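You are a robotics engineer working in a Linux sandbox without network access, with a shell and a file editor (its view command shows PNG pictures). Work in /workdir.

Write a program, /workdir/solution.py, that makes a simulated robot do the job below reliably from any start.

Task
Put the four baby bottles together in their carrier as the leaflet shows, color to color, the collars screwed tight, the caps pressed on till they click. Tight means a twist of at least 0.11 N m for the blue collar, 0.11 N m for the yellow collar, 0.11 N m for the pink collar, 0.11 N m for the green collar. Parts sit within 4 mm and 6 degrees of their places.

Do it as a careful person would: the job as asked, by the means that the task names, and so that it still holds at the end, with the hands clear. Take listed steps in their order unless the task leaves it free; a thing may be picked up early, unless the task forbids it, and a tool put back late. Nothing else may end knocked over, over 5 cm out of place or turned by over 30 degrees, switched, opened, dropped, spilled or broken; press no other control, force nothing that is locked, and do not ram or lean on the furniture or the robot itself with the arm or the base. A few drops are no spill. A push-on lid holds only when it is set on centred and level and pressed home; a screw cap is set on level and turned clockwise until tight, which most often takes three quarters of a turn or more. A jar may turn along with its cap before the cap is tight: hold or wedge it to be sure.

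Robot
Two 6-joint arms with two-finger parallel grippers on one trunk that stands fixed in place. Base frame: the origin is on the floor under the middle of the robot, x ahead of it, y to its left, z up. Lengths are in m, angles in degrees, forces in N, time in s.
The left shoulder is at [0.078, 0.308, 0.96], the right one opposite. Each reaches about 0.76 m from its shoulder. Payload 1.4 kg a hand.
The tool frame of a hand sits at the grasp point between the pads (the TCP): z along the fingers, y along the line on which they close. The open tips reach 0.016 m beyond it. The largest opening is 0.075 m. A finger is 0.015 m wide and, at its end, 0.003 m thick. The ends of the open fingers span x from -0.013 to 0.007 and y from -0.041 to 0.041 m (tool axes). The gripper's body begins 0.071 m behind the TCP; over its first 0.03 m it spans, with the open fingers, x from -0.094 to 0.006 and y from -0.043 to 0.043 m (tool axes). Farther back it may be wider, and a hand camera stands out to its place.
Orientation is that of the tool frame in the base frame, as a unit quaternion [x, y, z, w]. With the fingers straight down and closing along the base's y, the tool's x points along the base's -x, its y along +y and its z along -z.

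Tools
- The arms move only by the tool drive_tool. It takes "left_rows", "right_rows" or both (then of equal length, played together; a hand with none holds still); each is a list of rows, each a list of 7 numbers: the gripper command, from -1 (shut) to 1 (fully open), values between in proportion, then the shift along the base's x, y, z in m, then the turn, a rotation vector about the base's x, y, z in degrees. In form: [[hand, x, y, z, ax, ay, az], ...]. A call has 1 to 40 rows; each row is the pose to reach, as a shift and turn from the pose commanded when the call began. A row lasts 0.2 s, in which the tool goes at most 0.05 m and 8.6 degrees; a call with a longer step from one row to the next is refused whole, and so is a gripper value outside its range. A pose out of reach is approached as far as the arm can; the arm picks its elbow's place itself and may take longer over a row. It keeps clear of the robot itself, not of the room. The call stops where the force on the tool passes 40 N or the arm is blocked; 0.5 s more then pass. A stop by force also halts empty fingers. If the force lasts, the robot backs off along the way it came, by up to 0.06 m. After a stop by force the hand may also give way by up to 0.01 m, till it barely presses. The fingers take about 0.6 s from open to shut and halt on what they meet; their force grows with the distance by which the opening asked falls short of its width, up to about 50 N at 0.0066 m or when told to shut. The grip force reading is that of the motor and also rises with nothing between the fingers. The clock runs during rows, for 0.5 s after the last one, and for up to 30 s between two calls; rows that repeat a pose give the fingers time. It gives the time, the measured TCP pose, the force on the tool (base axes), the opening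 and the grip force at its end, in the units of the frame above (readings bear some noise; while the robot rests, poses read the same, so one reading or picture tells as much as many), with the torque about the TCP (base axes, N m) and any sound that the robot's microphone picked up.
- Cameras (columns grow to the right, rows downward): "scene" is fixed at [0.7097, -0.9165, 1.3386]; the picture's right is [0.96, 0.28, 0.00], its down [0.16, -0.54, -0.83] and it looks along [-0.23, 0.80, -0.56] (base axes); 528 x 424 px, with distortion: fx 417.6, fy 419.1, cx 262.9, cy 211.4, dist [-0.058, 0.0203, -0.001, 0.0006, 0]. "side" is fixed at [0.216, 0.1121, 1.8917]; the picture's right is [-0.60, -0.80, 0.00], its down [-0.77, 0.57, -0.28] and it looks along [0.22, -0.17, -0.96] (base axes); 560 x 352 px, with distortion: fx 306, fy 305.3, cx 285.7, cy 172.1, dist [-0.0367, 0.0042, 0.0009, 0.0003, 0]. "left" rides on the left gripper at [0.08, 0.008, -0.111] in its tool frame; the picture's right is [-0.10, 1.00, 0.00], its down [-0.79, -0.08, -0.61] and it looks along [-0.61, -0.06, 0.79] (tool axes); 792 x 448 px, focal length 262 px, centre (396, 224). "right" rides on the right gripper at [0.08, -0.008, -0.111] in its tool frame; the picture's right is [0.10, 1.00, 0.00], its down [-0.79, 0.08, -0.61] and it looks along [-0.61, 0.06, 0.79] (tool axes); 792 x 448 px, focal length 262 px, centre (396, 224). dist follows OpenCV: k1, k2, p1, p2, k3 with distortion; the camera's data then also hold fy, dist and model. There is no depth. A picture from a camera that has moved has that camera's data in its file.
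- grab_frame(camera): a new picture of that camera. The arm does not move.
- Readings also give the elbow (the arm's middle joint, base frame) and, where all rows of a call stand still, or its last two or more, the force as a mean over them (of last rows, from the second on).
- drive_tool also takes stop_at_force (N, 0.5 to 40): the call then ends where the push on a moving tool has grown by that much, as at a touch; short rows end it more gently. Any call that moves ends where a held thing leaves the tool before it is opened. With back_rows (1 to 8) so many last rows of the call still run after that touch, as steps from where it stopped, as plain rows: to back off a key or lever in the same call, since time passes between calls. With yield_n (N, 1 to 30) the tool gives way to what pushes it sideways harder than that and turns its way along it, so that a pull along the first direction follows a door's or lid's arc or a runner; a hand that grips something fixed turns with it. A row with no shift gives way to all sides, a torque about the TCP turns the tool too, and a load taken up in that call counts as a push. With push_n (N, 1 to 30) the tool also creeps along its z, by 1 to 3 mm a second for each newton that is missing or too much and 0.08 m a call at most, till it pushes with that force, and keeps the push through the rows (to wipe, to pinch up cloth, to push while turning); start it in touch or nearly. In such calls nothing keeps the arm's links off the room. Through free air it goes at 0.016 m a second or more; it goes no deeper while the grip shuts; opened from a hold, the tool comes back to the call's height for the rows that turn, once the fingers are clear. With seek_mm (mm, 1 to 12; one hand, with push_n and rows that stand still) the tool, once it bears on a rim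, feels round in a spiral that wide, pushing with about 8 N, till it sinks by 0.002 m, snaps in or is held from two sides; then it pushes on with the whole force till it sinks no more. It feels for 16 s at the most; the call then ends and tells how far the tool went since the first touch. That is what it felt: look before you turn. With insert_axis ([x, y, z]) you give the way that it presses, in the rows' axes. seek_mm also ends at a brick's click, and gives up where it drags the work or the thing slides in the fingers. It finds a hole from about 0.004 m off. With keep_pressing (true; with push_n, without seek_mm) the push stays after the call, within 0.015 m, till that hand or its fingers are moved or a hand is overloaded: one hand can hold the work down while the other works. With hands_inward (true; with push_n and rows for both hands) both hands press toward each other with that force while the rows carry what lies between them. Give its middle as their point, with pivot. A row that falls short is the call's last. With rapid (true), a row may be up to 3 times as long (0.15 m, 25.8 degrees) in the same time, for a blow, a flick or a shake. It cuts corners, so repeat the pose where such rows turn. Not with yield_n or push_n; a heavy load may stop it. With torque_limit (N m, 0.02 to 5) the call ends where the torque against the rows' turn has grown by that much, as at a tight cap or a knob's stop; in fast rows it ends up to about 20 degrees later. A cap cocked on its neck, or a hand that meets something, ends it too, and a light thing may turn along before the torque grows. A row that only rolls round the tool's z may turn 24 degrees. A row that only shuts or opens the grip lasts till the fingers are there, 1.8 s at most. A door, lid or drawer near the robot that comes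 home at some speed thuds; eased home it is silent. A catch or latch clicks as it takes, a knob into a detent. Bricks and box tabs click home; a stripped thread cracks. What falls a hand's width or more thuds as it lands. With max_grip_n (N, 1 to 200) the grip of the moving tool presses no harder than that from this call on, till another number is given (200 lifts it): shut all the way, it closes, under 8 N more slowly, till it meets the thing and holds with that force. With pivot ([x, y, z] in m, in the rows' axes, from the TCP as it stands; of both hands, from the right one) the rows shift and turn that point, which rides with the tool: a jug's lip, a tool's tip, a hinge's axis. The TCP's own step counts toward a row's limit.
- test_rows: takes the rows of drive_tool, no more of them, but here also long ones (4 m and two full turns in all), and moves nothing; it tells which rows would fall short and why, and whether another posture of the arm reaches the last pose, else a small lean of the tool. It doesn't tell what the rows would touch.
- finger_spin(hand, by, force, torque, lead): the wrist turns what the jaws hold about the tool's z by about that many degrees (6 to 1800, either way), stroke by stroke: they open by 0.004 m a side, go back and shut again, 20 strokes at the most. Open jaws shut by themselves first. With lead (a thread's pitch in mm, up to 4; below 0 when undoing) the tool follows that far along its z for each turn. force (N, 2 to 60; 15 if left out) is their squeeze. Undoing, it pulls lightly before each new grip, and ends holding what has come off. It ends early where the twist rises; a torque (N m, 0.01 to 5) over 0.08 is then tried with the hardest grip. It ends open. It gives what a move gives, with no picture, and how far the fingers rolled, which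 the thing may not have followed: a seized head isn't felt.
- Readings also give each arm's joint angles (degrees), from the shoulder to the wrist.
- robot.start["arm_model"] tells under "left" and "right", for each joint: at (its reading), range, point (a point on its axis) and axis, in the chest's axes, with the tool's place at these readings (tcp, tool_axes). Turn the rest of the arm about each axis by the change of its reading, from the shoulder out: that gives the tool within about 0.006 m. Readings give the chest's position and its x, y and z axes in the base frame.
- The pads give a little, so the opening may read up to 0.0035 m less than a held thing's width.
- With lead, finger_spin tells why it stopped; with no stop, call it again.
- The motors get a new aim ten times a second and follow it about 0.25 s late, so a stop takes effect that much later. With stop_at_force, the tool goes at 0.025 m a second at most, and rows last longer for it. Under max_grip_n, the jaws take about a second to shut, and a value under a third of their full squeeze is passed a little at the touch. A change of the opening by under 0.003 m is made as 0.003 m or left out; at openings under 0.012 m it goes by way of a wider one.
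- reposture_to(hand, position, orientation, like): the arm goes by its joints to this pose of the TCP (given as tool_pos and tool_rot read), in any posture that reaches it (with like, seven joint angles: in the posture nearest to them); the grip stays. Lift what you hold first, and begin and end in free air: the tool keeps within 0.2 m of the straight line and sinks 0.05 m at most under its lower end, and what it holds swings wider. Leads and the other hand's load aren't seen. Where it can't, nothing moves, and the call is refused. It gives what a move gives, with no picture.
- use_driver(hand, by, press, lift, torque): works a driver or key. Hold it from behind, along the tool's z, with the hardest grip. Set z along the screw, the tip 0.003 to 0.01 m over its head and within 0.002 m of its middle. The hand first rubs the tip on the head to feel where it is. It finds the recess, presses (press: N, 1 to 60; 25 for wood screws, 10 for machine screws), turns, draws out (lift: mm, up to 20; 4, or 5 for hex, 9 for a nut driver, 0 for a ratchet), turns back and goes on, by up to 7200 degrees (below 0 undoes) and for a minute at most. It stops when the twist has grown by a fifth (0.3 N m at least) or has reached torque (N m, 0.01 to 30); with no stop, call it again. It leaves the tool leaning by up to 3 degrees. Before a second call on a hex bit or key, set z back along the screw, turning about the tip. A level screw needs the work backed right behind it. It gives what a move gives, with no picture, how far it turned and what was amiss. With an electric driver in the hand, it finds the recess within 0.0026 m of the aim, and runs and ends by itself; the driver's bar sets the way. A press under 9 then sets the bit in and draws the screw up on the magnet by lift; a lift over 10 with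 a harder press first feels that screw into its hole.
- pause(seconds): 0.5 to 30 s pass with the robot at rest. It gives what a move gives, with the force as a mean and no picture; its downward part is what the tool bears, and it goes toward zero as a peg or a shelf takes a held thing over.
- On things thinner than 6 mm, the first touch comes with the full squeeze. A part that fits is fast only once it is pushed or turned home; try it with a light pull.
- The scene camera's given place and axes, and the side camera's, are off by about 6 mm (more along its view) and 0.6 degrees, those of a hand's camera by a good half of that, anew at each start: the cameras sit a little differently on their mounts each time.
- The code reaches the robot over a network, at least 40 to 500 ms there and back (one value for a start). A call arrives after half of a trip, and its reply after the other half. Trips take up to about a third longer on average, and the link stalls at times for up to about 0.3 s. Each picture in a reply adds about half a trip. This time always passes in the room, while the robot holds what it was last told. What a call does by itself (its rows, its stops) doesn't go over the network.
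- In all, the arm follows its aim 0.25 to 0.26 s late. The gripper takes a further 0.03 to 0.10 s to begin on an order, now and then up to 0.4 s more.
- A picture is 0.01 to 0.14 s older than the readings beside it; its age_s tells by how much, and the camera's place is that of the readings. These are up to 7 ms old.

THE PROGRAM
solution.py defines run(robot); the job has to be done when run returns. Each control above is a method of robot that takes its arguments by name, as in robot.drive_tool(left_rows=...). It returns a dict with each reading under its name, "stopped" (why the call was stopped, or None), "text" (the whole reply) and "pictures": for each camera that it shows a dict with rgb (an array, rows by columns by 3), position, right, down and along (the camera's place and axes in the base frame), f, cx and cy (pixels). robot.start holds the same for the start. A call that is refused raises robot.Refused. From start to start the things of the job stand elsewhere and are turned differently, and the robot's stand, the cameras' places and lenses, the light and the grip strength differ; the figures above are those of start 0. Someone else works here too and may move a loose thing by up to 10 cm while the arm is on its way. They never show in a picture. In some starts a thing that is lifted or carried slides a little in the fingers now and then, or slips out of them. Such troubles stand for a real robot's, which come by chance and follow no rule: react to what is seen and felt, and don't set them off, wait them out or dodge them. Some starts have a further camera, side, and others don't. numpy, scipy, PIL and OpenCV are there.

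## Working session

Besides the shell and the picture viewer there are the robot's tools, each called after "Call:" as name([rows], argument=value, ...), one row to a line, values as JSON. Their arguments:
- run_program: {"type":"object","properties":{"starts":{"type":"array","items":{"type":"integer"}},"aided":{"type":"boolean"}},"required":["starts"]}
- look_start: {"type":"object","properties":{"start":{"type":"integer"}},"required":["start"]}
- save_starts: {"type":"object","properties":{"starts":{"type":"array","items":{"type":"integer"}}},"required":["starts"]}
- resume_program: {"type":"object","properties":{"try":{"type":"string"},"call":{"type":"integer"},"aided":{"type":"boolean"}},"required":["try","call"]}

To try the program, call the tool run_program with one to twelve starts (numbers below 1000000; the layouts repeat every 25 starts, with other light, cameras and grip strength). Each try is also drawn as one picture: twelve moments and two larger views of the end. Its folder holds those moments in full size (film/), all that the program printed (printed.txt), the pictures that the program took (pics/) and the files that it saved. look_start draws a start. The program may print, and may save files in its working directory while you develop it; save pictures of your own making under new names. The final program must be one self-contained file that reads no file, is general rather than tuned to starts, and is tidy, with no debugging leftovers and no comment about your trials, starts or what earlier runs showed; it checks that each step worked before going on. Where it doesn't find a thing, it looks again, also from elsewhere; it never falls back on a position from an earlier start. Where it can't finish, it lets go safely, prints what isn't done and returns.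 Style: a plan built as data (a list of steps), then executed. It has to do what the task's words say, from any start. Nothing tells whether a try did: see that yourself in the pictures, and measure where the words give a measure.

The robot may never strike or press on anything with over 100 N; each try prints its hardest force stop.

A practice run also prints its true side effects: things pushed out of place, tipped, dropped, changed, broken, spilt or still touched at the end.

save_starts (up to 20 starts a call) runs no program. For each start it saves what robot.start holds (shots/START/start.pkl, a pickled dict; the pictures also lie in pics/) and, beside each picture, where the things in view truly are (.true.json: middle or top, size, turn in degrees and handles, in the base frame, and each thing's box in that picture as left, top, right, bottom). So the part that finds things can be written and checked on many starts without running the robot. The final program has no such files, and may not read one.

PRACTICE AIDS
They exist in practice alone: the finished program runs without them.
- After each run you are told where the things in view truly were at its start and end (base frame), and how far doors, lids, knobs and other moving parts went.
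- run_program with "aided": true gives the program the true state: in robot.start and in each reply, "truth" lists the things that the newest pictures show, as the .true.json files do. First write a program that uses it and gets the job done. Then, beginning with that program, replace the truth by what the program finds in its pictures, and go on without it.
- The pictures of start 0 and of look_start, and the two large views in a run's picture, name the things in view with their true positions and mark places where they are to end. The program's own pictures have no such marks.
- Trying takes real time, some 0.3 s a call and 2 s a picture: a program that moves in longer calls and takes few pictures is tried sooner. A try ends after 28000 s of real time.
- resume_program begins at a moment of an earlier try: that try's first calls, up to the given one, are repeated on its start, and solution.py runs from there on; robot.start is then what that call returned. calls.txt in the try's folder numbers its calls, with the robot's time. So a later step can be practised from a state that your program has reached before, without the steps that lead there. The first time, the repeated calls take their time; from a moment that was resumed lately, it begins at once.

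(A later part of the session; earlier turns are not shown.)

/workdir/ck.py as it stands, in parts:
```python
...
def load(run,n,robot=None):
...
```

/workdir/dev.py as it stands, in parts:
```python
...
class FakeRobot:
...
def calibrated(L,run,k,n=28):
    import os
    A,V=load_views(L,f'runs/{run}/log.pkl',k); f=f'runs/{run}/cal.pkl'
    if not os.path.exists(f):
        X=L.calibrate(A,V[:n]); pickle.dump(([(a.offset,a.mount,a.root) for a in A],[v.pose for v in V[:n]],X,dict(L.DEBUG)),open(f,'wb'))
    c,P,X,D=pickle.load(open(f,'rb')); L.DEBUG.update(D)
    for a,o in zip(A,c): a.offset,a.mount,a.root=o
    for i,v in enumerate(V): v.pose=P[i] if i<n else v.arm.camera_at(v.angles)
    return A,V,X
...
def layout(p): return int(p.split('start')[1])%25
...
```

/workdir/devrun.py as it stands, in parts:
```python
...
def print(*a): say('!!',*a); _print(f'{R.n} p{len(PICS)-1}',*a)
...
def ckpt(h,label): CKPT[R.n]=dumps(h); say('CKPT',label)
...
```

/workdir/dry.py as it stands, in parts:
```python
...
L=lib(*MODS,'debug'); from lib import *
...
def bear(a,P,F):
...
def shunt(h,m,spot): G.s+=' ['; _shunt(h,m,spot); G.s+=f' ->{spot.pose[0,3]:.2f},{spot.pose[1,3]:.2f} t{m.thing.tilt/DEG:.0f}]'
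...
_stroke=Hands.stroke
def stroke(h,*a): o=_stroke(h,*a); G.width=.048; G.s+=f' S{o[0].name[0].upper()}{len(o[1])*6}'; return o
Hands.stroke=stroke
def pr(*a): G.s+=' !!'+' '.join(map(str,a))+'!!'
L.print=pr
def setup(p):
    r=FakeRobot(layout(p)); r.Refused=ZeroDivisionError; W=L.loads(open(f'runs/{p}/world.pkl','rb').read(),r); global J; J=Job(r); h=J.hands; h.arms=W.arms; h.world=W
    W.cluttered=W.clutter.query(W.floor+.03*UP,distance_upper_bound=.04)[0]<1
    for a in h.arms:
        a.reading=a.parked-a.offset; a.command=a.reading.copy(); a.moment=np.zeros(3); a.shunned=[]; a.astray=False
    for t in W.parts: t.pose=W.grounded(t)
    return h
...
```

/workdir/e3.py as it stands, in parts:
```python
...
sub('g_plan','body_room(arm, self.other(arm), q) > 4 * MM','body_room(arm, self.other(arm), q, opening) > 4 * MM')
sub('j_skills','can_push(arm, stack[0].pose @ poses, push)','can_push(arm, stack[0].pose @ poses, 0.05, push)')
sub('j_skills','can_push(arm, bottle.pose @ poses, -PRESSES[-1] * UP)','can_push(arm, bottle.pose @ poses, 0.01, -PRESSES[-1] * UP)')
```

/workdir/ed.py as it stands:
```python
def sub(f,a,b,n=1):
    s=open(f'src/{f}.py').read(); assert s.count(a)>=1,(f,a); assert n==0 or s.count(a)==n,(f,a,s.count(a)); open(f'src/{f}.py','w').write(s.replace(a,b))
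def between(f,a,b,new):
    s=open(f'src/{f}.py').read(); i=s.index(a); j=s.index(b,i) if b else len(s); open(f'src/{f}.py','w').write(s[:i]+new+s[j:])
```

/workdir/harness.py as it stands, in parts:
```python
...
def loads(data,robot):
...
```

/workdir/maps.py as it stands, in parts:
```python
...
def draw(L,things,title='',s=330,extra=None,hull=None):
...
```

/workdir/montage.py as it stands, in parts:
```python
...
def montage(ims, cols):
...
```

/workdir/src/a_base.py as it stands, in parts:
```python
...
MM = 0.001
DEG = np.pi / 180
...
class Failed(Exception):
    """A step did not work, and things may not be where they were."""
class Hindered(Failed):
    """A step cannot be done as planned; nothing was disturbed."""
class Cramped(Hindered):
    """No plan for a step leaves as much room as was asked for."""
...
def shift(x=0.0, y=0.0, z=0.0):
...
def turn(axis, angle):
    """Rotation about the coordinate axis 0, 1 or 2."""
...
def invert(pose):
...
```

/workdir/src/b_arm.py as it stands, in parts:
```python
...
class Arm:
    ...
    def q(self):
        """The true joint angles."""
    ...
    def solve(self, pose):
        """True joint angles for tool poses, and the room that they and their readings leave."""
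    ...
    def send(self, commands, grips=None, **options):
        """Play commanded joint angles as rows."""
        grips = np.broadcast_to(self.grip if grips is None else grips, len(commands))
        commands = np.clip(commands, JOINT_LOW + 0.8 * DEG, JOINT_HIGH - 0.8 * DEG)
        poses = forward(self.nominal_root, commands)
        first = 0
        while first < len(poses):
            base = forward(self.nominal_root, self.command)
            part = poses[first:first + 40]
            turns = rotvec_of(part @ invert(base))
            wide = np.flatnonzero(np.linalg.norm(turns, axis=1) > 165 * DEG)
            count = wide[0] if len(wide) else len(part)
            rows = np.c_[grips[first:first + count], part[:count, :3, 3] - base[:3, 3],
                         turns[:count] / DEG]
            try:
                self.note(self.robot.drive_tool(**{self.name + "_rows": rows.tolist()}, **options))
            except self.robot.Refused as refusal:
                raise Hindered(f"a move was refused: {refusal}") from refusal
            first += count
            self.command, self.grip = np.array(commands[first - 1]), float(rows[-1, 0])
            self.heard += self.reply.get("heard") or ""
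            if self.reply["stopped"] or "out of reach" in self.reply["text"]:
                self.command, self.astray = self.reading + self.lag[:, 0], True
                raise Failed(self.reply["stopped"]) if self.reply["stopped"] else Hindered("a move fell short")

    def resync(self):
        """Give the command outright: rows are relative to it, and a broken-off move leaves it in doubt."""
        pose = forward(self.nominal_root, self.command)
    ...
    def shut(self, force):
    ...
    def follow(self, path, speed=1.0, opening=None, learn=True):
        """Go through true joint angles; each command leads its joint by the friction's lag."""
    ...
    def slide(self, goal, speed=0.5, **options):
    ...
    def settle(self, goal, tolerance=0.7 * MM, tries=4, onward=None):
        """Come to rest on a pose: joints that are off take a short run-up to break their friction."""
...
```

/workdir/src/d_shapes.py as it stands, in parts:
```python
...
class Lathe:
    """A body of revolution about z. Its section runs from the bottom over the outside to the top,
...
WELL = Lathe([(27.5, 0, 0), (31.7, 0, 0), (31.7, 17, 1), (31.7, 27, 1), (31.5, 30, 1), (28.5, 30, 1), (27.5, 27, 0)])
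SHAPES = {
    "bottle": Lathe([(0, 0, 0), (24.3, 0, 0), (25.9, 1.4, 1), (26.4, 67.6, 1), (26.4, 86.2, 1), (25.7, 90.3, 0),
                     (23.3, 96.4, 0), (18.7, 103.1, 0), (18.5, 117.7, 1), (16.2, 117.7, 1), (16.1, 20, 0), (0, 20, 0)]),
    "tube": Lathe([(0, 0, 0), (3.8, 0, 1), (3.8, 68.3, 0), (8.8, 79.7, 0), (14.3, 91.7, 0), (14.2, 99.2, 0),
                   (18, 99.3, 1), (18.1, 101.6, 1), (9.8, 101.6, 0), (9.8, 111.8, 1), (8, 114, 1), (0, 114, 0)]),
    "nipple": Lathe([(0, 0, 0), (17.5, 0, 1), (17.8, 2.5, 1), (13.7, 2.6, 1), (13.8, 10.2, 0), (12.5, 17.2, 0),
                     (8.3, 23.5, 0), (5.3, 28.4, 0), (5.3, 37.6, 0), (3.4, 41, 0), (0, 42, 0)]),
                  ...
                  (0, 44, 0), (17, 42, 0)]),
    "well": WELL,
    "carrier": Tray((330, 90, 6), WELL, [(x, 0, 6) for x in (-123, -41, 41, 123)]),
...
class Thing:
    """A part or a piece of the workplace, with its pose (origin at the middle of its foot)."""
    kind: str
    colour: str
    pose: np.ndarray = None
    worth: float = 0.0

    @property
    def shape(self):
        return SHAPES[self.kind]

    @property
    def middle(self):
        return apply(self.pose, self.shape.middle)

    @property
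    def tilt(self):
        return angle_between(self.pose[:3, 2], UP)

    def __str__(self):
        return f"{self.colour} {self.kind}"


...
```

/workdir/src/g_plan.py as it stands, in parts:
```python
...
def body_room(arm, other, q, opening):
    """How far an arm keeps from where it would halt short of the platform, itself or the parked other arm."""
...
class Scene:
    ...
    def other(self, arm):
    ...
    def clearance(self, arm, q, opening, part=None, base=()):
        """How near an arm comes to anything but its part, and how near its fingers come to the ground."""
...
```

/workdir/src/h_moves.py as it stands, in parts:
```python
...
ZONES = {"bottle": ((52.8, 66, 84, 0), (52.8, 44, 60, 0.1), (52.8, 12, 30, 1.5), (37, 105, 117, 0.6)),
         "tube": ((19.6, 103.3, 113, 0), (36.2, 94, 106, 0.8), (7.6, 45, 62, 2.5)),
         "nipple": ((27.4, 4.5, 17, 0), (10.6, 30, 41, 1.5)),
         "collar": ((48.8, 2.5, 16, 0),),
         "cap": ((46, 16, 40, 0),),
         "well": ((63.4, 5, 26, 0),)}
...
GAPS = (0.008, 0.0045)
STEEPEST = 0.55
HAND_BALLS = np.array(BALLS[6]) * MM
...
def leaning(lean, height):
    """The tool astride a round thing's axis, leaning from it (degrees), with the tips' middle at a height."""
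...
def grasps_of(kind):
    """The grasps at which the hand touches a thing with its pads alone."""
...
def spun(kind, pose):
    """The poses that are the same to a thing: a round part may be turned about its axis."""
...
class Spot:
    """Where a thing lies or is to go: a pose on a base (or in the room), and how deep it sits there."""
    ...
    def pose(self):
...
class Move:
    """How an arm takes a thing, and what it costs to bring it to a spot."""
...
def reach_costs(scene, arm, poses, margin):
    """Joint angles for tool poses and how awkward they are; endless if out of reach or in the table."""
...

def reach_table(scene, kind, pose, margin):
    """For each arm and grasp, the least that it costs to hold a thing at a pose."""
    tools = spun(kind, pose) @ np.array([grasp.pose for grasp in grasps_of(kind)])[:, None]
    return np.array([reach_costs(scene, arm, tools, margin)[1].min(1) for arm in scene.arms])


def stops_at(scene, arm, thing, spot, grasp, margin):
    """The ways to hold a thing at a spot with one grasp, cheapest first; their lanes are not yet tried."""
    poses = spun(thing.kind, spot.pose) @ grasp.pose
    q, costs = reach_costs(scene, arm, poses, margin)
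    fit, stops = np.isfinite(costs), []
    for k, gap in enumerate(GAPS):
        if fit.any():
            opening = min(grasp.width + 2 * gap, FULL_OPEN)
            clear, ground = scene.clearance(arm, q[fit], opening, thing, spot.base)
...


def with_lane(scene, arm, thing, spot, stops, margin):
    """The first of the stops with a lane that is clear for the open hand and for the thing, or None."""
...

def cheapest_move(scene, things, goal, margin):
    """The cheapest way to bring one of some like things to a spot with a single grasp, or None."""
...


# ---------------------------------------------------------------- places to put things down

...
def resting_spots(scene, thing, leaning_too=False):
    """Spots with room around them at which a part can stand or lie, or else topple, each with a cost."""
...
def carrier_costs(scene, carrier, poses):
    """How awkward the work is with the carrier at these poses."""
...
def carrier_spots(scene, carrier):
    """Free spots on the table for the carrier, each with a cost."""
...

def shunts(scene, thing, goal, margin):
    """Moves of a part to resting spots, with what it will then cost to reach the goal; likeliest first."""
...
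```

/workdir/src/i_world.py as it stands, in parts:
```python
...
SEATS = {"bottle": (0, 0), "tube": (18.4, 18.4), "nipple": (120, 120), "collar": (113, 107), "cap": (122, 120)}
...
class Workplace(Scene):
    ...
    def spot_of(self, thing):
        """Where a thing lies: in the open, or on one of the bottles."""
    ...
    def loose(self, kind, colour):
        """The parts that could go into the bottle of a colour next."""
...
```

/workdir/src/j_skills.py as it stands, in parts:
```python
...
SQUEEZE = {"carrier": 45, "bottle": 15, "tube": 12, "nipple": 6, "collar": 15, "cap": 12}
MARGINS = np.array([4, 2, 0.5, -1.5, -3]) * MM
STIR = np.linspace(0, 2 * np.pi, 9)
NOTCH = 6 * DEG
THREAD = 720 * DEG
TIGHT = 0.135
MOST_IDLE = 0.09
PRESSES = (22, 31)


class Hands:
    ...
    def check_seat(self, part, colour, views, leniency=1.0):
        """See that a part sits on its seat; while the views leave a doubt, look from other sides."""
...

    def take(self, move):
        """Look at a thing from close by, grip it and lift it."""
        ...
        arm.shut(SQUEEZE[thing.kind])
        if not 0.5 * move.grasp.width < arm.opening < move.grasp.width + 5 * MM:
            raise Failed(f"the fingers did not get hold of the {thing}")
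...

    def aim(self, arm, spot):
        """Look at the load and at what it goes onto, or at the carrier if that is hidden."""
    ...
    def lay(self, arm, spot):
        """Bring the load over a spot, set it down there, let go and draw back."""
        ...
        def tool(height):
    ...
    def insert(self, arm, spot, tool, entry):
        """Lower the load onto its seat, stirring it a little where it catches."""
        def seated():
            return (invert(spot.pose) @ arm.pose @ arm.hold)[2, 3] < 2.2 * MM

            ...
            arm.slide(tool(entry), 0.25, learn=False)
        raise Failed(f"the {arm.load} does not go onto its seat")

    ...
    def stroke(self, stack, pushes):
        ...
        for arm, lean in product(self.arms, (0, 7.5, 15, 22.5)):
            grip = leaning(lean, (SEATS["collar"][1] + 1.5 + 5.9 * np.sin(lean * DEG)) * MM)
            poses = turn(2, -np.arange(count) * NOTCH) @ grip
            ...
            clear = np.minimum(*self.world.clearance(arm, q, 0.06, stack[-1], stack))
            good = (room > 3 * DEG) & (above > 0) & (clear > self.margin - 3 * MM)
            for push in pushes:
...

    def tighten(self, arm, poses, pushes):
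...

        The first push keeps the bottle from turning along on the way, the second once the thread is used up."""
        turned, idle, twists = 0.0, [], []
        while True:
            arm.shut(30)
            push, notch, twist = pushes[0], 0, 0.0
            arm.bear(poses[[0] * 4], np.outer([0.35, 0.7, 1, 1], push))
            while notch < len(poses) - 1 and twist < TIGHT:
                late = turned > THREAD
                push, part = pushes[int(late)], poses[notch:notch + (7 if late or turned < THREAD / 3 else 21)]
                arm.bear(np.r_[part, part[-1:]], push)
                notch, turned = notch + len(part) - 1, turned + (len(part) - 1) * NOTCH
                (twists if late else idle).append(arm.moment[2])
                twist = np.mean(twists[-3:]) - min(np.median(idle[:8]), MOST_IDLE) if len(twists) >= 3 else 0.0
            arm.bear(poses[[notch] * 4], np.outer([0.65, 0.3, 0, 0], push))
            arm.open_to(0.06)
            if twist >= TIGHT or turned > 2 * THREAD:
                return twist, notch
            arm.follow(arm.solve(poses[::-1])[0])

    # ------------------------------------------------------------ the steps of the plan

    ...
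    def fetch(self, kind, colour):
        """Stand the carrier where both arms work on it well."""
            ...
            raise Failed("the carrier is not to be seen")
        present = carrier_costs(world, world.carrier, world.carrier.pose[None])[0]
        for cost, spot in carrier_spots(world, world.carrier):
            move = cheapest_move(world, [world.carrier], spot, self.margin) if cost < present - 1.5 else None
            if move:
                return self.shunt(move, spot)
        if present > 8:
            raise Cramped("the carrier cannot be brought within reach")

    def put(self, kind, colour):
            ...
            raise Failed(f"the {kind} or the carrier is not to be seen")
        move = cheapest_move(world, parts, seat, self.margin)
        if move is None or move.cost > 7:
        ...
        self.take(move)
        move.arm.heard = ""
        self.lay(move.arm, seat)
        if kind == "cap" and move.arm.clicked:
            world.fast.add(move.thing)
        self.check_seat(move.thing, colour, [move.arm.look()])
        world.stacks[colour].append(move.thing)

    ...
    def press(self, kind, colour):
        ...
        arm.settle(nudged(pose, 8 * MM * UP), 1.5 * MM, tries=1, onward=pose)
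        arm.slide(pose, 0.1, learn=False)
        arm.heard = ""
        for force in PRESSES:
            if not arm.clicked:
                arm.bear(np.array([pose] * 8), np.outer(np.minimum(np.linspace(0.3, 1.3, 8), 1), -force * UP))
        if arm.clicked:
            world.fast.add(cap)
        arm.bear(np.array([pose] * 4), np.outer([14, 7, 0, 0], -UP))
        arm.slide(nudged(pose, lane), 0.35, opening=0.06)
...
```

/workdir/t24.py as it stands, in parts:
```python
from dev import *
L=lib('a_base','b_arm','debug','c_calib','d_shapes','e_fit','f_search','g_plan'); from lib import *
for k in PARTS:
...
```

```bash
cd /workdir && export OMP_NUM_THREADS=1 && cat > e1.py <<'E'
from ed import *
between('d_shapes','    "nipple": Lathe(','    "well": WELL','''    "nipple": Lathe([(0, 0, 0), (17.8, 0, 1), (18.1, 2.5, 1), (13.9, 2.6, 1), (14.05, 10.2, 0), (12.7, 17.2, 0),
                     (8.45, 23.5, 0), (5.4, 28.4, 0), (5.4, 37.6, 0), (3.5, 41, 0), (0, 42, 0)]),
    "collar": Lathe([(19.4, 0, 1), (24.25, 0, 1), (24.25, 12.2, 0), (21.3, 13.1, 0), (21.6, 17.1, 0), (21.1, 18.8, 1),
                     (14.2, 18.8, 1), (14.2, 17, 0), (19.4, 17, 0)]),
    "cap": Lathe([(21.8, 0, 1), (23.55, 0, 1), (22.75, 20, 0), (21.15, 40, 0), (19.1, 45.4, 0), (17.6, 47.6, 1),
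                  (0, 50, 0), (0, 44, 0), (16.8, 42, 0)]),
''')
sub('h_moves','"nipple": ((27.4, 4.5, 17, 0), (10.6, 30, 41, 1.5)),','"nipple": ((27.8, 4.5, 17, 0), (10.8, 30, 41, 1.5)),')
sub('h_moves','"collar": ((48.8, 2.5, 16, 0),),','"collar": ((48.5, 2.5, 16, 0),),')
sub('h_moves','"cap": ((46, 16, 40, 0),),','"cap": ((45.5, 16, 40, 0),),')
sub('h_moves','(19.6, 103.3, 113, 0)','(19.6, 104.3, 113, 0)')
sub('h_moves','STEEPEST = 0.55','STEEPEST = 0.8')
# cached ends
between('h_moves','def cheapest_move(','# ---------------------------------------------------------------- places to put','''class End:
    """The ways to hold a thing at one end of a move, by arm and grasp; each is worked out when it is asked for."""

    def __init__(self, scene, thing, spot, margin):
        self.arms, self.thing, grasps = scene.arms, thing, grasps_of(thing.kind)
        tools = spun(thing.kind, spot.pose) @ np.array([grasp.pose for grasp in grasps])[:, None]
        self.bounds = np.array([reach_costs(scene, arm, tools, margin)[1].min(1) for arm in scene.arms])
        self.stops = cache(lambda a, g: stops_at(scene, scene.arms[a], thing, spot, grasps[g], margin))
        self.stop = cache(lambda a, g: with_lane(scene, scene.arms[a], thing, spot, self.stops(a, g), margin))


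def least_costs(start, goal):
    """For each arm and grasp, what a move costs at the least."""
    return start.bounds + goal.bounds + [grasp.cost for grasp in grasps_of(start.thing.kind)]


def cheapest_move(start, goal, limit=np.inf):
    """The cheapest way to bring a thing from one end to the other with a single grasp, or None."""
    grasps, bounds = grasps_of(start.thing.kind), least_costs(start, goal)
    best, evaluated = None, 0
    for a, g in zip(*np.unravel_index(np.argsort(bounds, axis=None), bounds.shape)):
        evaluated += best is not None
        if bounds[a, g] >= limit - 0.15 or evaluated > 40:
            break
        picks, room = start.stops(a, g), limit - grasps[g].cost
        places = picks and picks[0].cost + goal.bounds[a, g] < room and goal.stops(a, g)
        pick = places and picks[0].cost + places[0].cost < room and start.stop(a, g)
        place = pick and goal.stop(a, g)
        if place and pick.cost + place.cost < room:
            limit = grasps[g].cost + pick.cost + place.cost
            best = Move(start.arms[a], start.thing, grasps[g], pick, limit)
    return best


''')
between('h_moves','def reach_table(','def stops_at(','')
between('h_moves','def shunts(',None,'''def shunts(scene, start, goal, margin):
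    """Moves of a part to resting spots, with what it will then cost to reach the goal; likeliest first."""
    options = []
    for cost, spot in resting_spots(scene, start.thing):
        between = End(scene, start.thing, spot, margin)
        cost += least_costs(start, between).min() + min(least_costs(between, goal).min(), 20)
        options.append((cost, spot, between))
    for cost, spot, between in sorted(options, key=itemgetter(0))[:40]:
        if np.isfinite(cost) and (move := cheapest_move(start, between)):
            onward = cheapest_move(between, goal)
            yield move, spot, onward.cost if onward else np.inf
''')
between('j_skills','        present = carrier_costs(','        if present > 8:','''        present = carrier_costs(world, world.carrier, world.carrier.pose[None])[0]
        start = self.ends(world.carrier, Spot(world.carrier.pose))
        for cost, spot in carrier_spots(world, world.carrier):
            if cost < present - 1.5 and (move := cheapest_move(start, self.ends(world.carrier, spot))):
                return self.shunt(move, spot)
''')
between('j_skills','        move = cheapest_move(world, parts, seat','        self.check_seat(move.thing','''        pairs = [(self.ends(part, world.spot_of(part)), self.ends(part, seat)) for part in parts]
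        move = None
        for pair in sorted(pairs, key=lambda pair: least_costs(*pair).min()):
            move = cheapest_move(*pair, move.cost if move else np.inf) or move
        if move is None or move.cost > 7:
            options = (option for pair in pairs for option in islice(shunts(world, *pair, self.margin), 8))
            first, spot, onward = min(options, key=lambda option: option[0].cost + min(option[2], 20),
                                      default=(None, None, None))
            if first and (move is None or max(first.cost, onward) < move.cost - 1.5):
                self.shunt(first, spot)
                move = cheapest_move(self.ends(first.thing, world.spot_of(first.thing)), self.ends(first.thing, seat))
        if move is None:
            raise Cramped(f"no grasp brings the {kind} to its seat")
        self.take(move)
        move.arm.heard = ""
        self.lay(move.arm, seat)
        move.thing.clicked = move.arm.clicked
''')
sub('j_skills','''    def take(self, move):''','''    def ends(self, thing, spot):
        return End(self.world, thing, spot, self.margin)

    def take(self, move):''')
sub('d_shapes','''    worth: float = 0.0
''','''    worth: float = 0.0
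    clicked: bool = False
''')
sub('j_skills','if not 0.5 * move.grasp.width < arm.opening < move.grasp.width + 5 * MM:','if not max(move.grasp.width - 8 * MM, 2.5 * MM) < arm.opening < move.grasp.width + 5 * MM:')
# insertion
between('j_skills','        def seated():','        raise Failed(f"the {arm.load} does not go','''        def rise():
            return (invert(spot.pose) @ arm.pose @ arm.hold)[2, 3]

        for _ in range(3):
            self.aim(arm, spot)
            arm.settle(tool(entry), tries=2, onward=tool(0))
            arm.slide(tool(-4 * MM), 0.12, learn=False)
            for radius in (1.5 * MM, 3 * MM):
                if rise() > 2.2 * MM:
                    circle = shift(*radius * np.array([np.cos(STIR), np.sin(STIR)])) @ tool(-5 * MM)
                    arm.follow(arm.solve(np.r_[circle, [tool(-5 * MM)]])[0], 0.04, learn=False)
            if rise() < CAUGHT[arm.load.kind] * MM:
                return
            arm.slide(tool(entry), 0.25, learn=False)
''')
sub('j_skills','MARGINS = np.array','''# A part that stays so far over its seat (mm) has caught on something.
CAUGHT = {"bottle": 5, "tube": 5, "nipple": 5.5, "collar": 4, "cap": 2.8}
MARGINS = np.array''')
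# thud
sub('b_arm','''            self.heard += self.reply.get("heard") or ""
''','''            sound = self.reply.get("heard") or ""
            self.heard += sound
''')
sub('b_arm','''else Hindered("a move fell short")
''','''else Hindered("a move fell short")
            if "thud" in sound:
                raise Failed("something fell")
''')
# screwing
between('j_skills','            grip = leaning(lean, (SEATS["collar"]','            good = (room > 3','''            grip = leaning(lean, (SEATS["collar"][1] + 3.5 + 3 * np.sin(lean * DEG)) * MM)
            poses = turn(2, -np.arange(count) * NOTCH) @ grip
            (q, room), (_, above), (sunk, _) = (arm.solve(stack[0].pose @ shift(z=z) @ poses) for z in (0, 0.03, -SLIP))
            clear = np.min(self.world.clearance(arm, q, 0.06, stack[-1], stack)
                           + self.world.clearance(arm, sunk, 0.05, stack[-1], stack)[:1], 0)
''')
between('j_skills','        turned, idle, twists = 0.0','            arm.bear(poses[[notch] * 4]','''        turned, idle, twists = 0.0, [], []
        while True:
            arm.shut(HARDEST)
            if abs(arm.opening - 2 * SHAPES["collar"].radius) > 5 * MM:
                raise Failed("the fingers did not get hold of the collar")
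            push, notch, twist, slipped = pushes[0], 0, 0.0, False
            arm.bear(poses[[0] * 4], np.outer([0.35, 0.7, 1, 1], push))
            while notch < len(poses) - 1 and twist < TIGHT and not slipped:
                late = turned > THREAD
                push, part = pushes[int(late)], poses[notch:notch + (7 if late or turned < THREAD / 3 else 12)]
                arm.bear(np.r_[part, part[-1:]], push)
                miss = (arm.pose - part[-1])[:3, 3]
                if np.hypot(*miss[:2]) > (15 if late else 10) * MM or abs(arm.moment[2]) > 0.5:
                    raise Failed("the hand met something as it turned")
                slipped = -miss[2] > (SLIP if late else 0.75 * SLIP)
                notch, turned = notch + len(part) - 1, turned + (len(part) - 1) * NOTCH
                (twists if late else idle).append(arm.moment[2])
                twist = np.mean(twists[-3:]) - min(np.median(idle[:8]), MOST_IDLE) if len(twists) >= 3 else 0.0
''')
sub('j_skills','arm.follow(arm.solve(poses[::-1])[0])','arm.follow(arm.solve(poses[notch::-1])[0])')
sub('j_skills','MOST_IDLE = 0.09\n','MOST_IDLE = 0.09\nHARDEST = 60\nSLIP = 12 * MM\n')
# pressing
sub('j_skills','''        arm.slide(pose, 0.1, learn=False)
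        arm.heard = ""
''','''        arm.heard = ""
        arm.slide(pose, 0.1, learn=False)
''')
sub('j_skills','''        if arm.clicked:
            world.fast.add(cap)
''','''        if arm.clicked or cap.clicked:
            world.fast.add(cap)
''')
sub('j_skills','''        if not arm.clicked:
            stack.pop()''','''        if cap not in world.fast:
            stack.pop()''')
E
python e1.py && grep -n "reach_table\|cheapest_move" src/*.py harness.py dry.py && cat > t49.py <<'E'
from ck import *
import time
H=load('028_start113',60); w=H.world
H.shunt=lambda m,s:print('shunt',m.cost,m.arm.name,s.pose[:3,3]*1e3)
for m in L.MARGINS:
    H.margin=m; t=time.time()
    try: H.fetch('carrier','')
    except L.Failed as e: print(e)
    print(m,time.time()-t)
E
python t49.py
```

```text
src/h_moves.py:174:def cheapest_move(start, goal, limit=np.inf):
src/h_moves.py:263:        if np.isfinite(cost) and (move := cheapest_move(start, between)):
src/h_moves.py:264:            onward = cheapest_move(between, goal)
src/j_skills.py:290:            if cost < present - 1.5 and (move := cheapest_move(start, self.ends(world.carrier, spot))):
src/j_skills.py:304:            move = cheapest_move(*pair, move.cost if move else np.inf) or move
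src/j_skills.py:311:                move = cheapest_move(self.ends(first.thing, world.spot_of(first.thing)), self.ends(first.thing, seat))
the carrier cannot be brought within reach
0.004 37.21036219596863
the carrier cannot be brought within reach
0.002 39.81032681465149
the carrier cannot be brought within reach
0.0005 42.0895209312439
shunt 0.9633915893390241 right [348.  54. 740.]
-0.0015 6.0482940673828125
shunt 0.6184257183769837 right [348.  54. 740.]
-0.003 1.1059653759002686
```

```bash
cd /workdir && export OMP_NUM_THREADS=1 && python - <<'E'
s=open('dry.py').read()
s=s.replace("def setup(p):\n    r=FakeRobot(layout(p)); r.Refused=ZeroDivisionError; W=L.loads(open(f'runs/{p}/world.pkl','rb').read(),r);","""import os
DEV=DEV+[f'028_start{k}' for k in (112,113,114,115,117,118,119,120)]+sorted(x[5:] for x in glob.glob('runs/029_start*'))
def setup(p):
    r=FakeRobot(layout(p)); r.Refused=ZeroDivisionError
    if os.path.exists(f'runs/{p}/world.pkl'): W=L.loads(open(f'runs/{p}/world.pkl','rb').read(),r)
    else: C=pickle.load(open(f'runs/{p}/ckpt.pkl','rb')); W=L.loads(C[min(C)],r).world
    pass;""")
s=s.replace("G.s+=f' S{o[0].name[0].upper()}{len(o[1])*6}'","G.s+=f' S{o[0].name[0].upper()}{len(o[1])*6}/{np.arccos(-o[1][0][2,2])/DEG:.0f}'")
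s=s.replace("def pr(*a): G.s+=' !!'+' '.join(map(str,a))+'!!'","def pr(*a): G.s+=' !!'+' '.join(map(str,a)).replace('Could not ','').replace('the ','')[:40]+'!!'")
open('dry.py','w').write(s)
E
(python dry.py 0 1 2 3 4 5 6 7 8 9 10 > tmp/d1.txt 2>&1 &) ; timeout 570 python dry.py 11 12 13 14 15 16 17 18 19 20 21 > tmp/d2.txt 2>&1; cat tmp/d1.txt tmp/d2.txt
```

```text
L16 cpu14 t1182 calls435 looks127:  [ carL0.5 ->0.33,0.01 t0] botL1.1/60° botL0.0 botL0.0 botL0.1/23° tubL0.0 tubL0.7/45° tubR2.8/-22°/w36 [ tubL2.9/98°/w36 ->0.34,0.29 t82] tubL0.4/38° nipR0.1 nipR0.0 nipR0.1/23° nipR0.8/-38° colR0.1/23° SL246/0 colR1.0/-22° SL240/0 colR0.1/23° SL234/0 colR0.0 SR234/0 capR0.2/23° capR0.4/38° capR0.0 capR0.0 !!All four bottles are put together.!!
L21 cpu12 t1146 calls423 looks123:  [ carL0.6 ->0.36,0.03 t0] botL0.1 botL0.4/38° botL4.6/75° botL0.1 tubL0.6/38° tubL1.9/68° tubL5.0/-60° tubL6.1/-82°/w36 nipR0.0 nipR0.0 nipR0.1 nipR0.3/38° colR0.0 SR240/0 colR0.0 SR240/0 colR0.1/23° SL240/0 colR0.3/38° SL240/0 capR0.0 capR0.1 capR0.1/23° capR0.3/38° !!All four bottles are put together.!!
L0 cpu17 t1164 calls428 looks127:  [ carL0.6 ->0.36,-0.06 t0] botL0.2/30° !!put yellow bottle: no grasp brings bottl!! botL1.9/68° botL0.1 !!put yellow bottle: no grasp brings bottl!! [ botL7.3/142° ->0.52,0.01 t90] botR0.9/45° tubL0.7/45° tubL0.6/38° tubL2.3/60° tubL2.9/-67°/w36 nipR0.0 nipR0.0 nipR0.0 nipR0.3/38° colR0.1 SR246/0 colR0.0 SR240/0 colR0.3/38° SL240/0 colR0.1 SL234/0 capR0.0 capR0.8/45° capR0.0 capR0.1 !!All four bottles are put together.!!
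L1 cpu16 t1201 calls442 looks131:  [ carL0.5 ->0.31,-0.03 t0] botL0.2/23° [ botL2.1/135° ->0.47,0.05 t90] botR0.9/-38° botL2.0/68° botL0.0 tubL0.8/52° tubR0.9/-38° tubR1.1/-30° [ tubL5.2/-113°/w8 ->0.37,0.35 t82] tubR1.0/-38° nipR0.0 nipR0.0 nipR0.5/45° nipR1.0/-30° colR0.0 SR240/0 colR0.0 SR240/0 colR0.1 SL240/0 colR0.1 SL246/0 capR0.0 capR0.1 capR0.0 capR0.1 !!All four bottles are put together.!!
L2 cpu20 t1223 calls450 looks131:  [ carL0.5 ->0.36,0.03 t0] botL0.0 botL0.0 botL0.0 botL0.0 tubL0.1 tubL1.1/-38° [ tubL4.9/105°/w8 ->0.36,0.34 t82] tubL0.4/38° [ tubL5.6/-113°/w8 ->0.40,0.37 t82] tubL0.9/-30° nipL0.1/23° nipR0.1 nipR0.0 nipR0.0 colR0.4/38° SL234/0 colR0.5 SL240/0 colR0.0 SL240/0 colR0.1/23° SR246/0 capR0.4/38° capR0.1/23° capR0.8/-22° capR0.1 !!All four bottles are put together.!!
L3 cpu21 t1206 calls451 looks135:  [ carR0.8/27° ->0.44,0.03 t0] botL1.8/75° [ botL4.6/135° ->0.33,0.59 t90] botL1.1/52° botL0.0 botL0.0 tubL0.9/60° tubL1.4/75° [ tubL2.9/120°/w36 ->0.32,0.15 t82] tubL1.4/75° [ tubL6.2/-90°/w36 ->0.47,0.35 t82] tubL0.5/38° nipR0.0 nipR0.1 nipR0.2/30° nipR0.5/45° colR0.1 SR234/0 colR0.1 SR234/8 colR0.6/38° SL234/8 colR0.5/45° SL234/8 capR0.0 capR0.4/38° capR0.5/30° capR0.5/45° !!All four bottles are put together.!!
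L4 cpu19 t1236 calls460 looks131:  [ carR0.5 ->0.36,-0.04 t0] botL2.3/68°/w37 botL0.0 botL1.9/60° botL0.4/38° tubR1.4/60° tubL6.0/-22° [ tubL3.1/-105°/w36 ->0.46,0.32 t82] tubL0.9/-30° [ tubL7.3/-113°/w8 ->0.37,0.35 t82] tubR0.9/-38° nipR0.0 nipR0.0 nipR0.0 nipR0.0 colR0.0 SL240/0 colR0.0 SL240/0 colR0.1 SR234/0 colR0.0 SR234/0 capR0.0 capR0.1 capR0.0 capR0.0 !!All four bottles are put together.!!
L5 cpu27 t1215 calls445 looks131:  [ carL0.5 ->0.35,0.13 t0] botL0.0 botL0.0 botL4.4/75° botL0.0 tubL1.4/-52° tubL0.6/45° !!put pink tube: no grasp brings tube to i!! !!put green tube: no grasp brings tube to !! !!put pink tube: no grasp brings tube to i!! !!put green tube: no grasp brings tube to !! [ tubL7.5/-90°/w8 ->0.49,0.08 t82] tubL0.7/45° !!put green tube: no grasp brings tube to !! !!put green tube: no grasp brings tube to !! [ tubL5.5/-113°/w8 ->0.49,0.08 t82] tubL0.7/45° nipL0.1 nipL0.0 nipR0.1/23° nipR0.1/23° colR0.7/45° SL246/0 colL0.8/-22° SL240/0 colR0.2/23° SL240/0 colR0.1 SL240/0 capL0.5/45° capR0.3/38° capR0.9/-30° capR0.2 !!All four bottles are put together.!!
L6 cpu14 t1173 calls430 looks127:  [ carR0.5 ->0.37,-0.04 t0] botL0.7/52° botL0.3/30° botL0.1 botL0.2/30° tubL0.5/38° tubL0.7/45° tubL1.8/75° [ tubL3.5/-90°/w36 ->0.42,0.24 t82] tubL0.6/45° nipR0.1 nipR0.0 nipR0.4/30° nipR1.0/60° colR0.1 SL240/0 colR0.0 SL240/0 colR0.9/60° SR240/0 colR0.0 SR240/0 capR0.1/23° capR0.2/30° capR0.0 capR0.3/23° !!All four bottles are put together.!!
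L7 cpu14 t1136 calls420 looks123:  botL0.0 botL0.1 botL0.9/45° botR0.7/52° tubR1.3/-45° tubL0.4/38° tubL3.8/-60°/w36 [ tubL5.4/113°/w8 ->0.30,0.22 t82] tubL0.7/52° nipR0.0 nipR0.0 nipR0.0 nipR0.4/38° colR0.0 SL240/0 colR1.8/-38° SR240/0 colR0.1 SR240/0 colR0.6 SR240/0 capR0.0 capR0.0 capR0.0 capR0.0 !!All four bottles are put together.!!
L8 cpu13 t1178 calls430 looks123:  botL0.0 botL0.1 botL0.0 botL0.0 tubL0.8/52° tubL0.9/60° tubL2.1/75° [ tubL3.3/-105°/w36 ->0.26,0.18 t82] tubL1.4/75° nipR0.0 nipR0.1/23° nipL0.1/23° nipR1.5/52° colR0.0 SL240/0 colR0.2/23° SL240/0 colR0.4/38° SL240/0 colL0.3/38° SL234/0 capR0.0 capR0.2/23° capR0.5/38° capR2.0/60° !!All four bottles are put together.!!
L9 cpu17 t1219 calls445 looks131:  [ carL0.6 ->0.34,0.09 t0] botL0.0 botL0.1 botL4.2/68° botL0.0 tubL0.0 tubL1.6/-60° [ tubL3.5/-90°/w36 ->0.49,0.07 t82] tubL0.7/45° [ tubL4.7/113°/w8 ->0.49,0.18 t82] tubR1.0/-38° nipL0.1 nipR0.1/23° nipR0.0 nipR0.0 colL0.4/38° SL246/0 colR0.2/23° SL246/0 colR0.1 SL240/0 colR0.0 SR234/0 capR0.5/38° capR0.1/23° capR0.1 capR0.1 !!All four bottles are put together.!!
L10 cpu20 t1253 calls459 looks135:  [ carL0.6 ->0.39,0.09 t0] botL0.0 [ botL2.5/135° ->0.28,0.64 t90] botL1.1/60° botL0.0 botL0.0 tubL0.7/45° tubL1.8/38° [ tubL3.3/113°/w36 ->0.42,0.39 t82] tubL0.5/38° [ tubL3.7/-82°/w36 ->0.35,0.18 t82] tubL0.7/45° nipL0.1 nipL0.1/23° nipR0.1 nipR0.9/45° colR1.6/52° SL240/0 colR0.2/30° SL240/0 colR0.1/23° SL240/0 colR0.0 SL240/0 capR0.7/52° capR0.3/38° capR0.6 capR0.1/23° !!All four bottles are put together.!!
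L11 cpu12 t1155 calls431 looks127:  [ carR0.6 ->0.36,-0.11 t0] botL0.0 botL0.2/30° botL0.2/23° botR0.4/38° tubL2.0/-30° tubL2.7/60° tubL3.9/82° [ tubL2.9/98°/w36 ->0.39,0.20 t82] tubL0.7/52° nipR0.0 nipR0.0 nipR0.1 nipR0.1/23° colR0.0 SL240/0 colR0.0 SR240/0 colR0.1/23° SR240/0 colR0.0 SR240/0 capR0.0 capR0.2/30° capR0.0 capR0.1 !!All four bottles are put together.!!
L12 cpu16 t1199 calls442 looks127:  [ carR0.6 ->0.35,0.08 t0] botL0.0 [ botL2.3/135° ->0.49,0.21 t90] botR1.0/-38° botL0.0 botL0.0 tubL1.6/68° tubL2.1/-60° tubL2.2/52° tubL3.7/-30° nipL0.1 nipR0.1/23° nipR0.0 nipL0.1/23° colR0.3/30° SL240/0 colR0.2/23° SL234/0 colR0.1 SL234/0 colR0.1 SR240/0 capR0.3/38° capR0.2/23° capR0.1 capR0.0 !!All four bottles are put together.!!
L13 cpu130 t1163 calls424 looks123:  !!fetch carrier: carrier cannot be brought!! !!fetch carrier: carrier cannot be brought!! !!fetch carrier: carrier cannot be brought!! [ carR1.0/30° ->0.35,0.05 t0] botL0.1 botL0.1 botL0.0 botL1.3/60° tubL0.3/38° tubL0.6/45° tubL0.8/45° tubL2.0/60° nipR0.0 nipR0.0 nipR0.1 nipR0.3/30° colR0.1 SR240/0 colR0.0 SL240/0 colR0.1 SL240/0 colR0.2/30° SL240/0 capR0.0 capR0.1 capR0.1 capR0.2/30° !!All four bottles are put together.!!
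L14 cpu20 t1169 calls435 looks127:  [ carR0.5 ->0.36,-0.10 t0] botL0.0 botL0.0 botL0.2/23° botR0.4/38° tubL0.1 tubL2.3/90° tubR2.9/-60° !!put green tube: no grasp brings tube to !! !!put green tube: no grasp brings tube to !! !!put green tube: no grasp brings tube to !! !!put green tube: no grasp brings tube to !! [ tubL4.9/-113°/w8 ->0.40,0.30 t82] tubR1.0/-38° nipR0.0 nipR0.0 nipR0.0 nipR0.3 colR0.0 SL234/8 colR4.4/-38° SR240/0 colR0.0 SR240/0 colR0.1 SR240/0 capR0.0 capR0.1/23° capR0.0 capR0.0 !!All four bottles are put together.!!
L15 cpu21 t1216 calls446 looks131:  [ carR0.5 ->0.36,0.04 t0] botL0.0 botL0.0 botL0.0 botL0.0 tubL0.5/45° tubL0.5/38° [ tubL2.6/-67°/w36 ->0.52,-0.05 t82] tubL0.8/45° [ tubR3.6/-105°/w36 ->0.45,-0.00 t82] tubR1.5/68° nipR0.0 nipR0.1 nipR0.7/45° nipL1.3/-45° colR0.0 SR240/0 colR0.0 SL234/0 colR0.2/23° SL240/0 colR0.4/38° SL240/0 capR0.0 capR0.0 capR0.2/23° capR0.4/38° !!All four bottles are put together.!!
L17 cpu14 t1184 calls436 looks127:  [ carL0.6 ->0.33,0.05 t0] botL0.0 botL0.0 botL0.0 botL0.1 tubL1.1/-45° tubL0.9/60° tubL2.5/38° tubL4.5/90° nipL0.1 nipR0.1 nipR0.0 nipR0.0 colR0.2/30° SL246/0 [ colR2.2/-45° ->0.48,-0.20 t90] colL0.8/-38° SL240/0 colR0.2/30° SL240/0 colR0.0 SR240/0 capR0.3/30° capR0.1 capR0.1 capR0.0 !!All four bottles are put together.!!
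L18 cpu21 t1158 calls426 looks123:  [ carL0.5 ->0.34,0.03 t0] botL1.2/68° botL0.1 botL0.0 botL0.0 tubL1.6/60° tubL1.4/75° tubL2.1/-60° tubL4.5/-75°/w36 nipR0.0 nipR0.0 nipR0.0 nipR2.3/52°/w11 colR0.0 SR240/0 colL2.2/-38° SR240/0 colR0.1 SL240/0 colR0.1/23° SL240/0 capR0.0 capR0.1 capR0.1 capR0.1/23° !!All four bottles are put together.!!
L19 cpu14 t1160 calls432 looks127:  [ carR0.5 ->0.39,-0.09 t0] botL0.0 botL0.4/38° botL0.1/23° botL1.2/52° tubL0.6/45° tubL1.1/38° tubL1.9/-45° !!put green tube: no grasp brings tube to !! !!put green tube: no grasp brings tube to !! [ tubL7.3/-60° ->0.49,0.28 t82] tubR0.7/-30° nipR0.1/23° nipR0.0 nipR0.1 nipR1.2/45° colR0.1/23° SL234/0 colR0.0 SR234/0 colR0.3/30° SR240/0 colR0.0 SR240/0 capR0.1/23° capR0.5/45° capR0.0 capR0.2/30° !!All four bottles are put together.!!
L20 cpu23 t1213 calls448 looks131:  [ carL0.5 ->0.36,0.02 t0] botL0.0 [ botL2.1/120° ->0.27,0.19 t90] botL1.2/68° botL0.0 botL0.0 tubL0.1 tubL1.1/60° tubL1.3/60° !!put green tube: no grasp brings tube to !! !!put green tube: no grasp brings tube to !! !!put green tube: no grasp brings tube to !! !!put green tube: no grasp brings tube to !! [ tubL9.2/-105°/w8 ->0.49,-0.02 t82] tubR1.1/-45° nipL0.2/23° nipR0.1 nipR0.0 nipR0.0 colR0.4/38° SL240/0 colR0.4 SL240/0 colR0.0 SL240/0 colR0.0 SR246/0 capR0.4/38° capR0.1 capR0.5 capR0.0 !!All four bottles are put together.!!
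```

```bash
cd /workdir && export OMP_NUM_THREADS=1 && cat > t50.py <<'E'
from ck import *
from maps import draw
from montage import montage
import cv2
ims=[]
for run,n in (('028_start114',274),('028_start120',221)):
    H=load(run,n); w=H.world; ims.append(draw(L,w.things,run,s=1000)[300:750,350:1150])
    for part in w.loose('tube','green'):
        print(run,part.middle*1e3,part.tilt/L.DEG,part.pose[:3,2]*100); rows=[]
        for a,arm in enumerate(w.arms):
          for g in L.grasps_of('tube'):
            P=L.spun('tube',part.pose)@g.pose; q,c=L.reach_costs(w,arm,P,.004); ok=np.isfinite(c)
            if ok.any():
                cl,gr=w.clearance(arm,q[ok],g.width+.009,part); body=L.body_room(arm,w.other(arm),q[ok],g.width+.009)
                for k in range(ok.sum()): rows.append((min(cl[k]-.004,gr[k]-.0012)*1e3,a,cl[k]*1e3,gr[k]*1e3,body[k]*1e3,g.width*1e3,np.arctan2(g.pose[0,2],-g.pose[2,2])/L.DEG,P[ok][k][2,1]*100,c[ok][k]))
        rows.sort(reverse=True); print('min arm clear ground body w lean yz cost'); print(np.array(rows[:8]))
        E=L.End(w,part,w.spot_of(part),.004); print([(a,g,len(E.stops(a,g)),bool(E.stop(a,g))) for a in(0,1) for g in range(len(L.grasps_of('tube'))) if E.stops(a,g)])
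cv2.imwrite('/tmp/a.png',montage(ims,2))
E
python t50.py
```

```text
028_start114 [213.6 239.6 756.6] 86.07866855547576 [-99.6  -6.5   6.8]
min arm clear ground body w lean yz cost
[[  -3.3    0.    10.5   -2.1   10.5    7.6 -105.     0.     0. ]
 [  -3.6    0.    26.5   -2.4   26.5    7.6 -112.5    0.     0. ]
 [  -3.8    0.    16.2   -2.6   31.3    7.6 -120.     0.     0. ]
 [  -3.8    0.    10.3   -2.6   30.4    7.6 -120.   -17.3    0.2]
 [  -4.4    0.     1.    -3.2   32.1    7.6 -127.5    0.     0. ]
 [  -4.5    0.    24.1   -3.3   24.1    7.6 -112.5  -17.3    0.2]
 [  -4.6    0.    17.6   -3.4   18.4    7.6 -112.5  -34.1    0.7]
 [  -4.7    0.     8.2   -3.5    8.2    7.6 -105.   -17.3    0.2]]
[]
028_start120 [219.7 234.9 755.7] 86.92935189683686 [-96.8  24.4   5.4]
min arm clear ground body w lean yz cost
[[  -4.5    0.    -0.5   -3.2   11.5    7.6 -112.5    0.     0. ]
 [  -4.6    1.     3.6   -3.4    3.6    7.6  127.5  -34.2    1. ]
 [  -4.7    1.     9.5   -3.5   16.7    7.6  135.   -34.2    1.6]
 [  -5.2    1.     2.3   -4.     2.3    7.6 -112.5   34.2    1.2]
 [  -5.2    0.    -1.    -4.    30.4    7.6 -127.5    0.     0. ]
 [  -5.3    1.     5.3   -4.1    5.5    7.6  135.   -76.5    3.9]
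 [  -5.5    0.    -1.5   -3.4   26.5    7.6 -120.     0.     0. ]
 [  -5.5    1.    12.2   -4.3   12.4    7.6  135.   -49.9    1.9]]
[]
```

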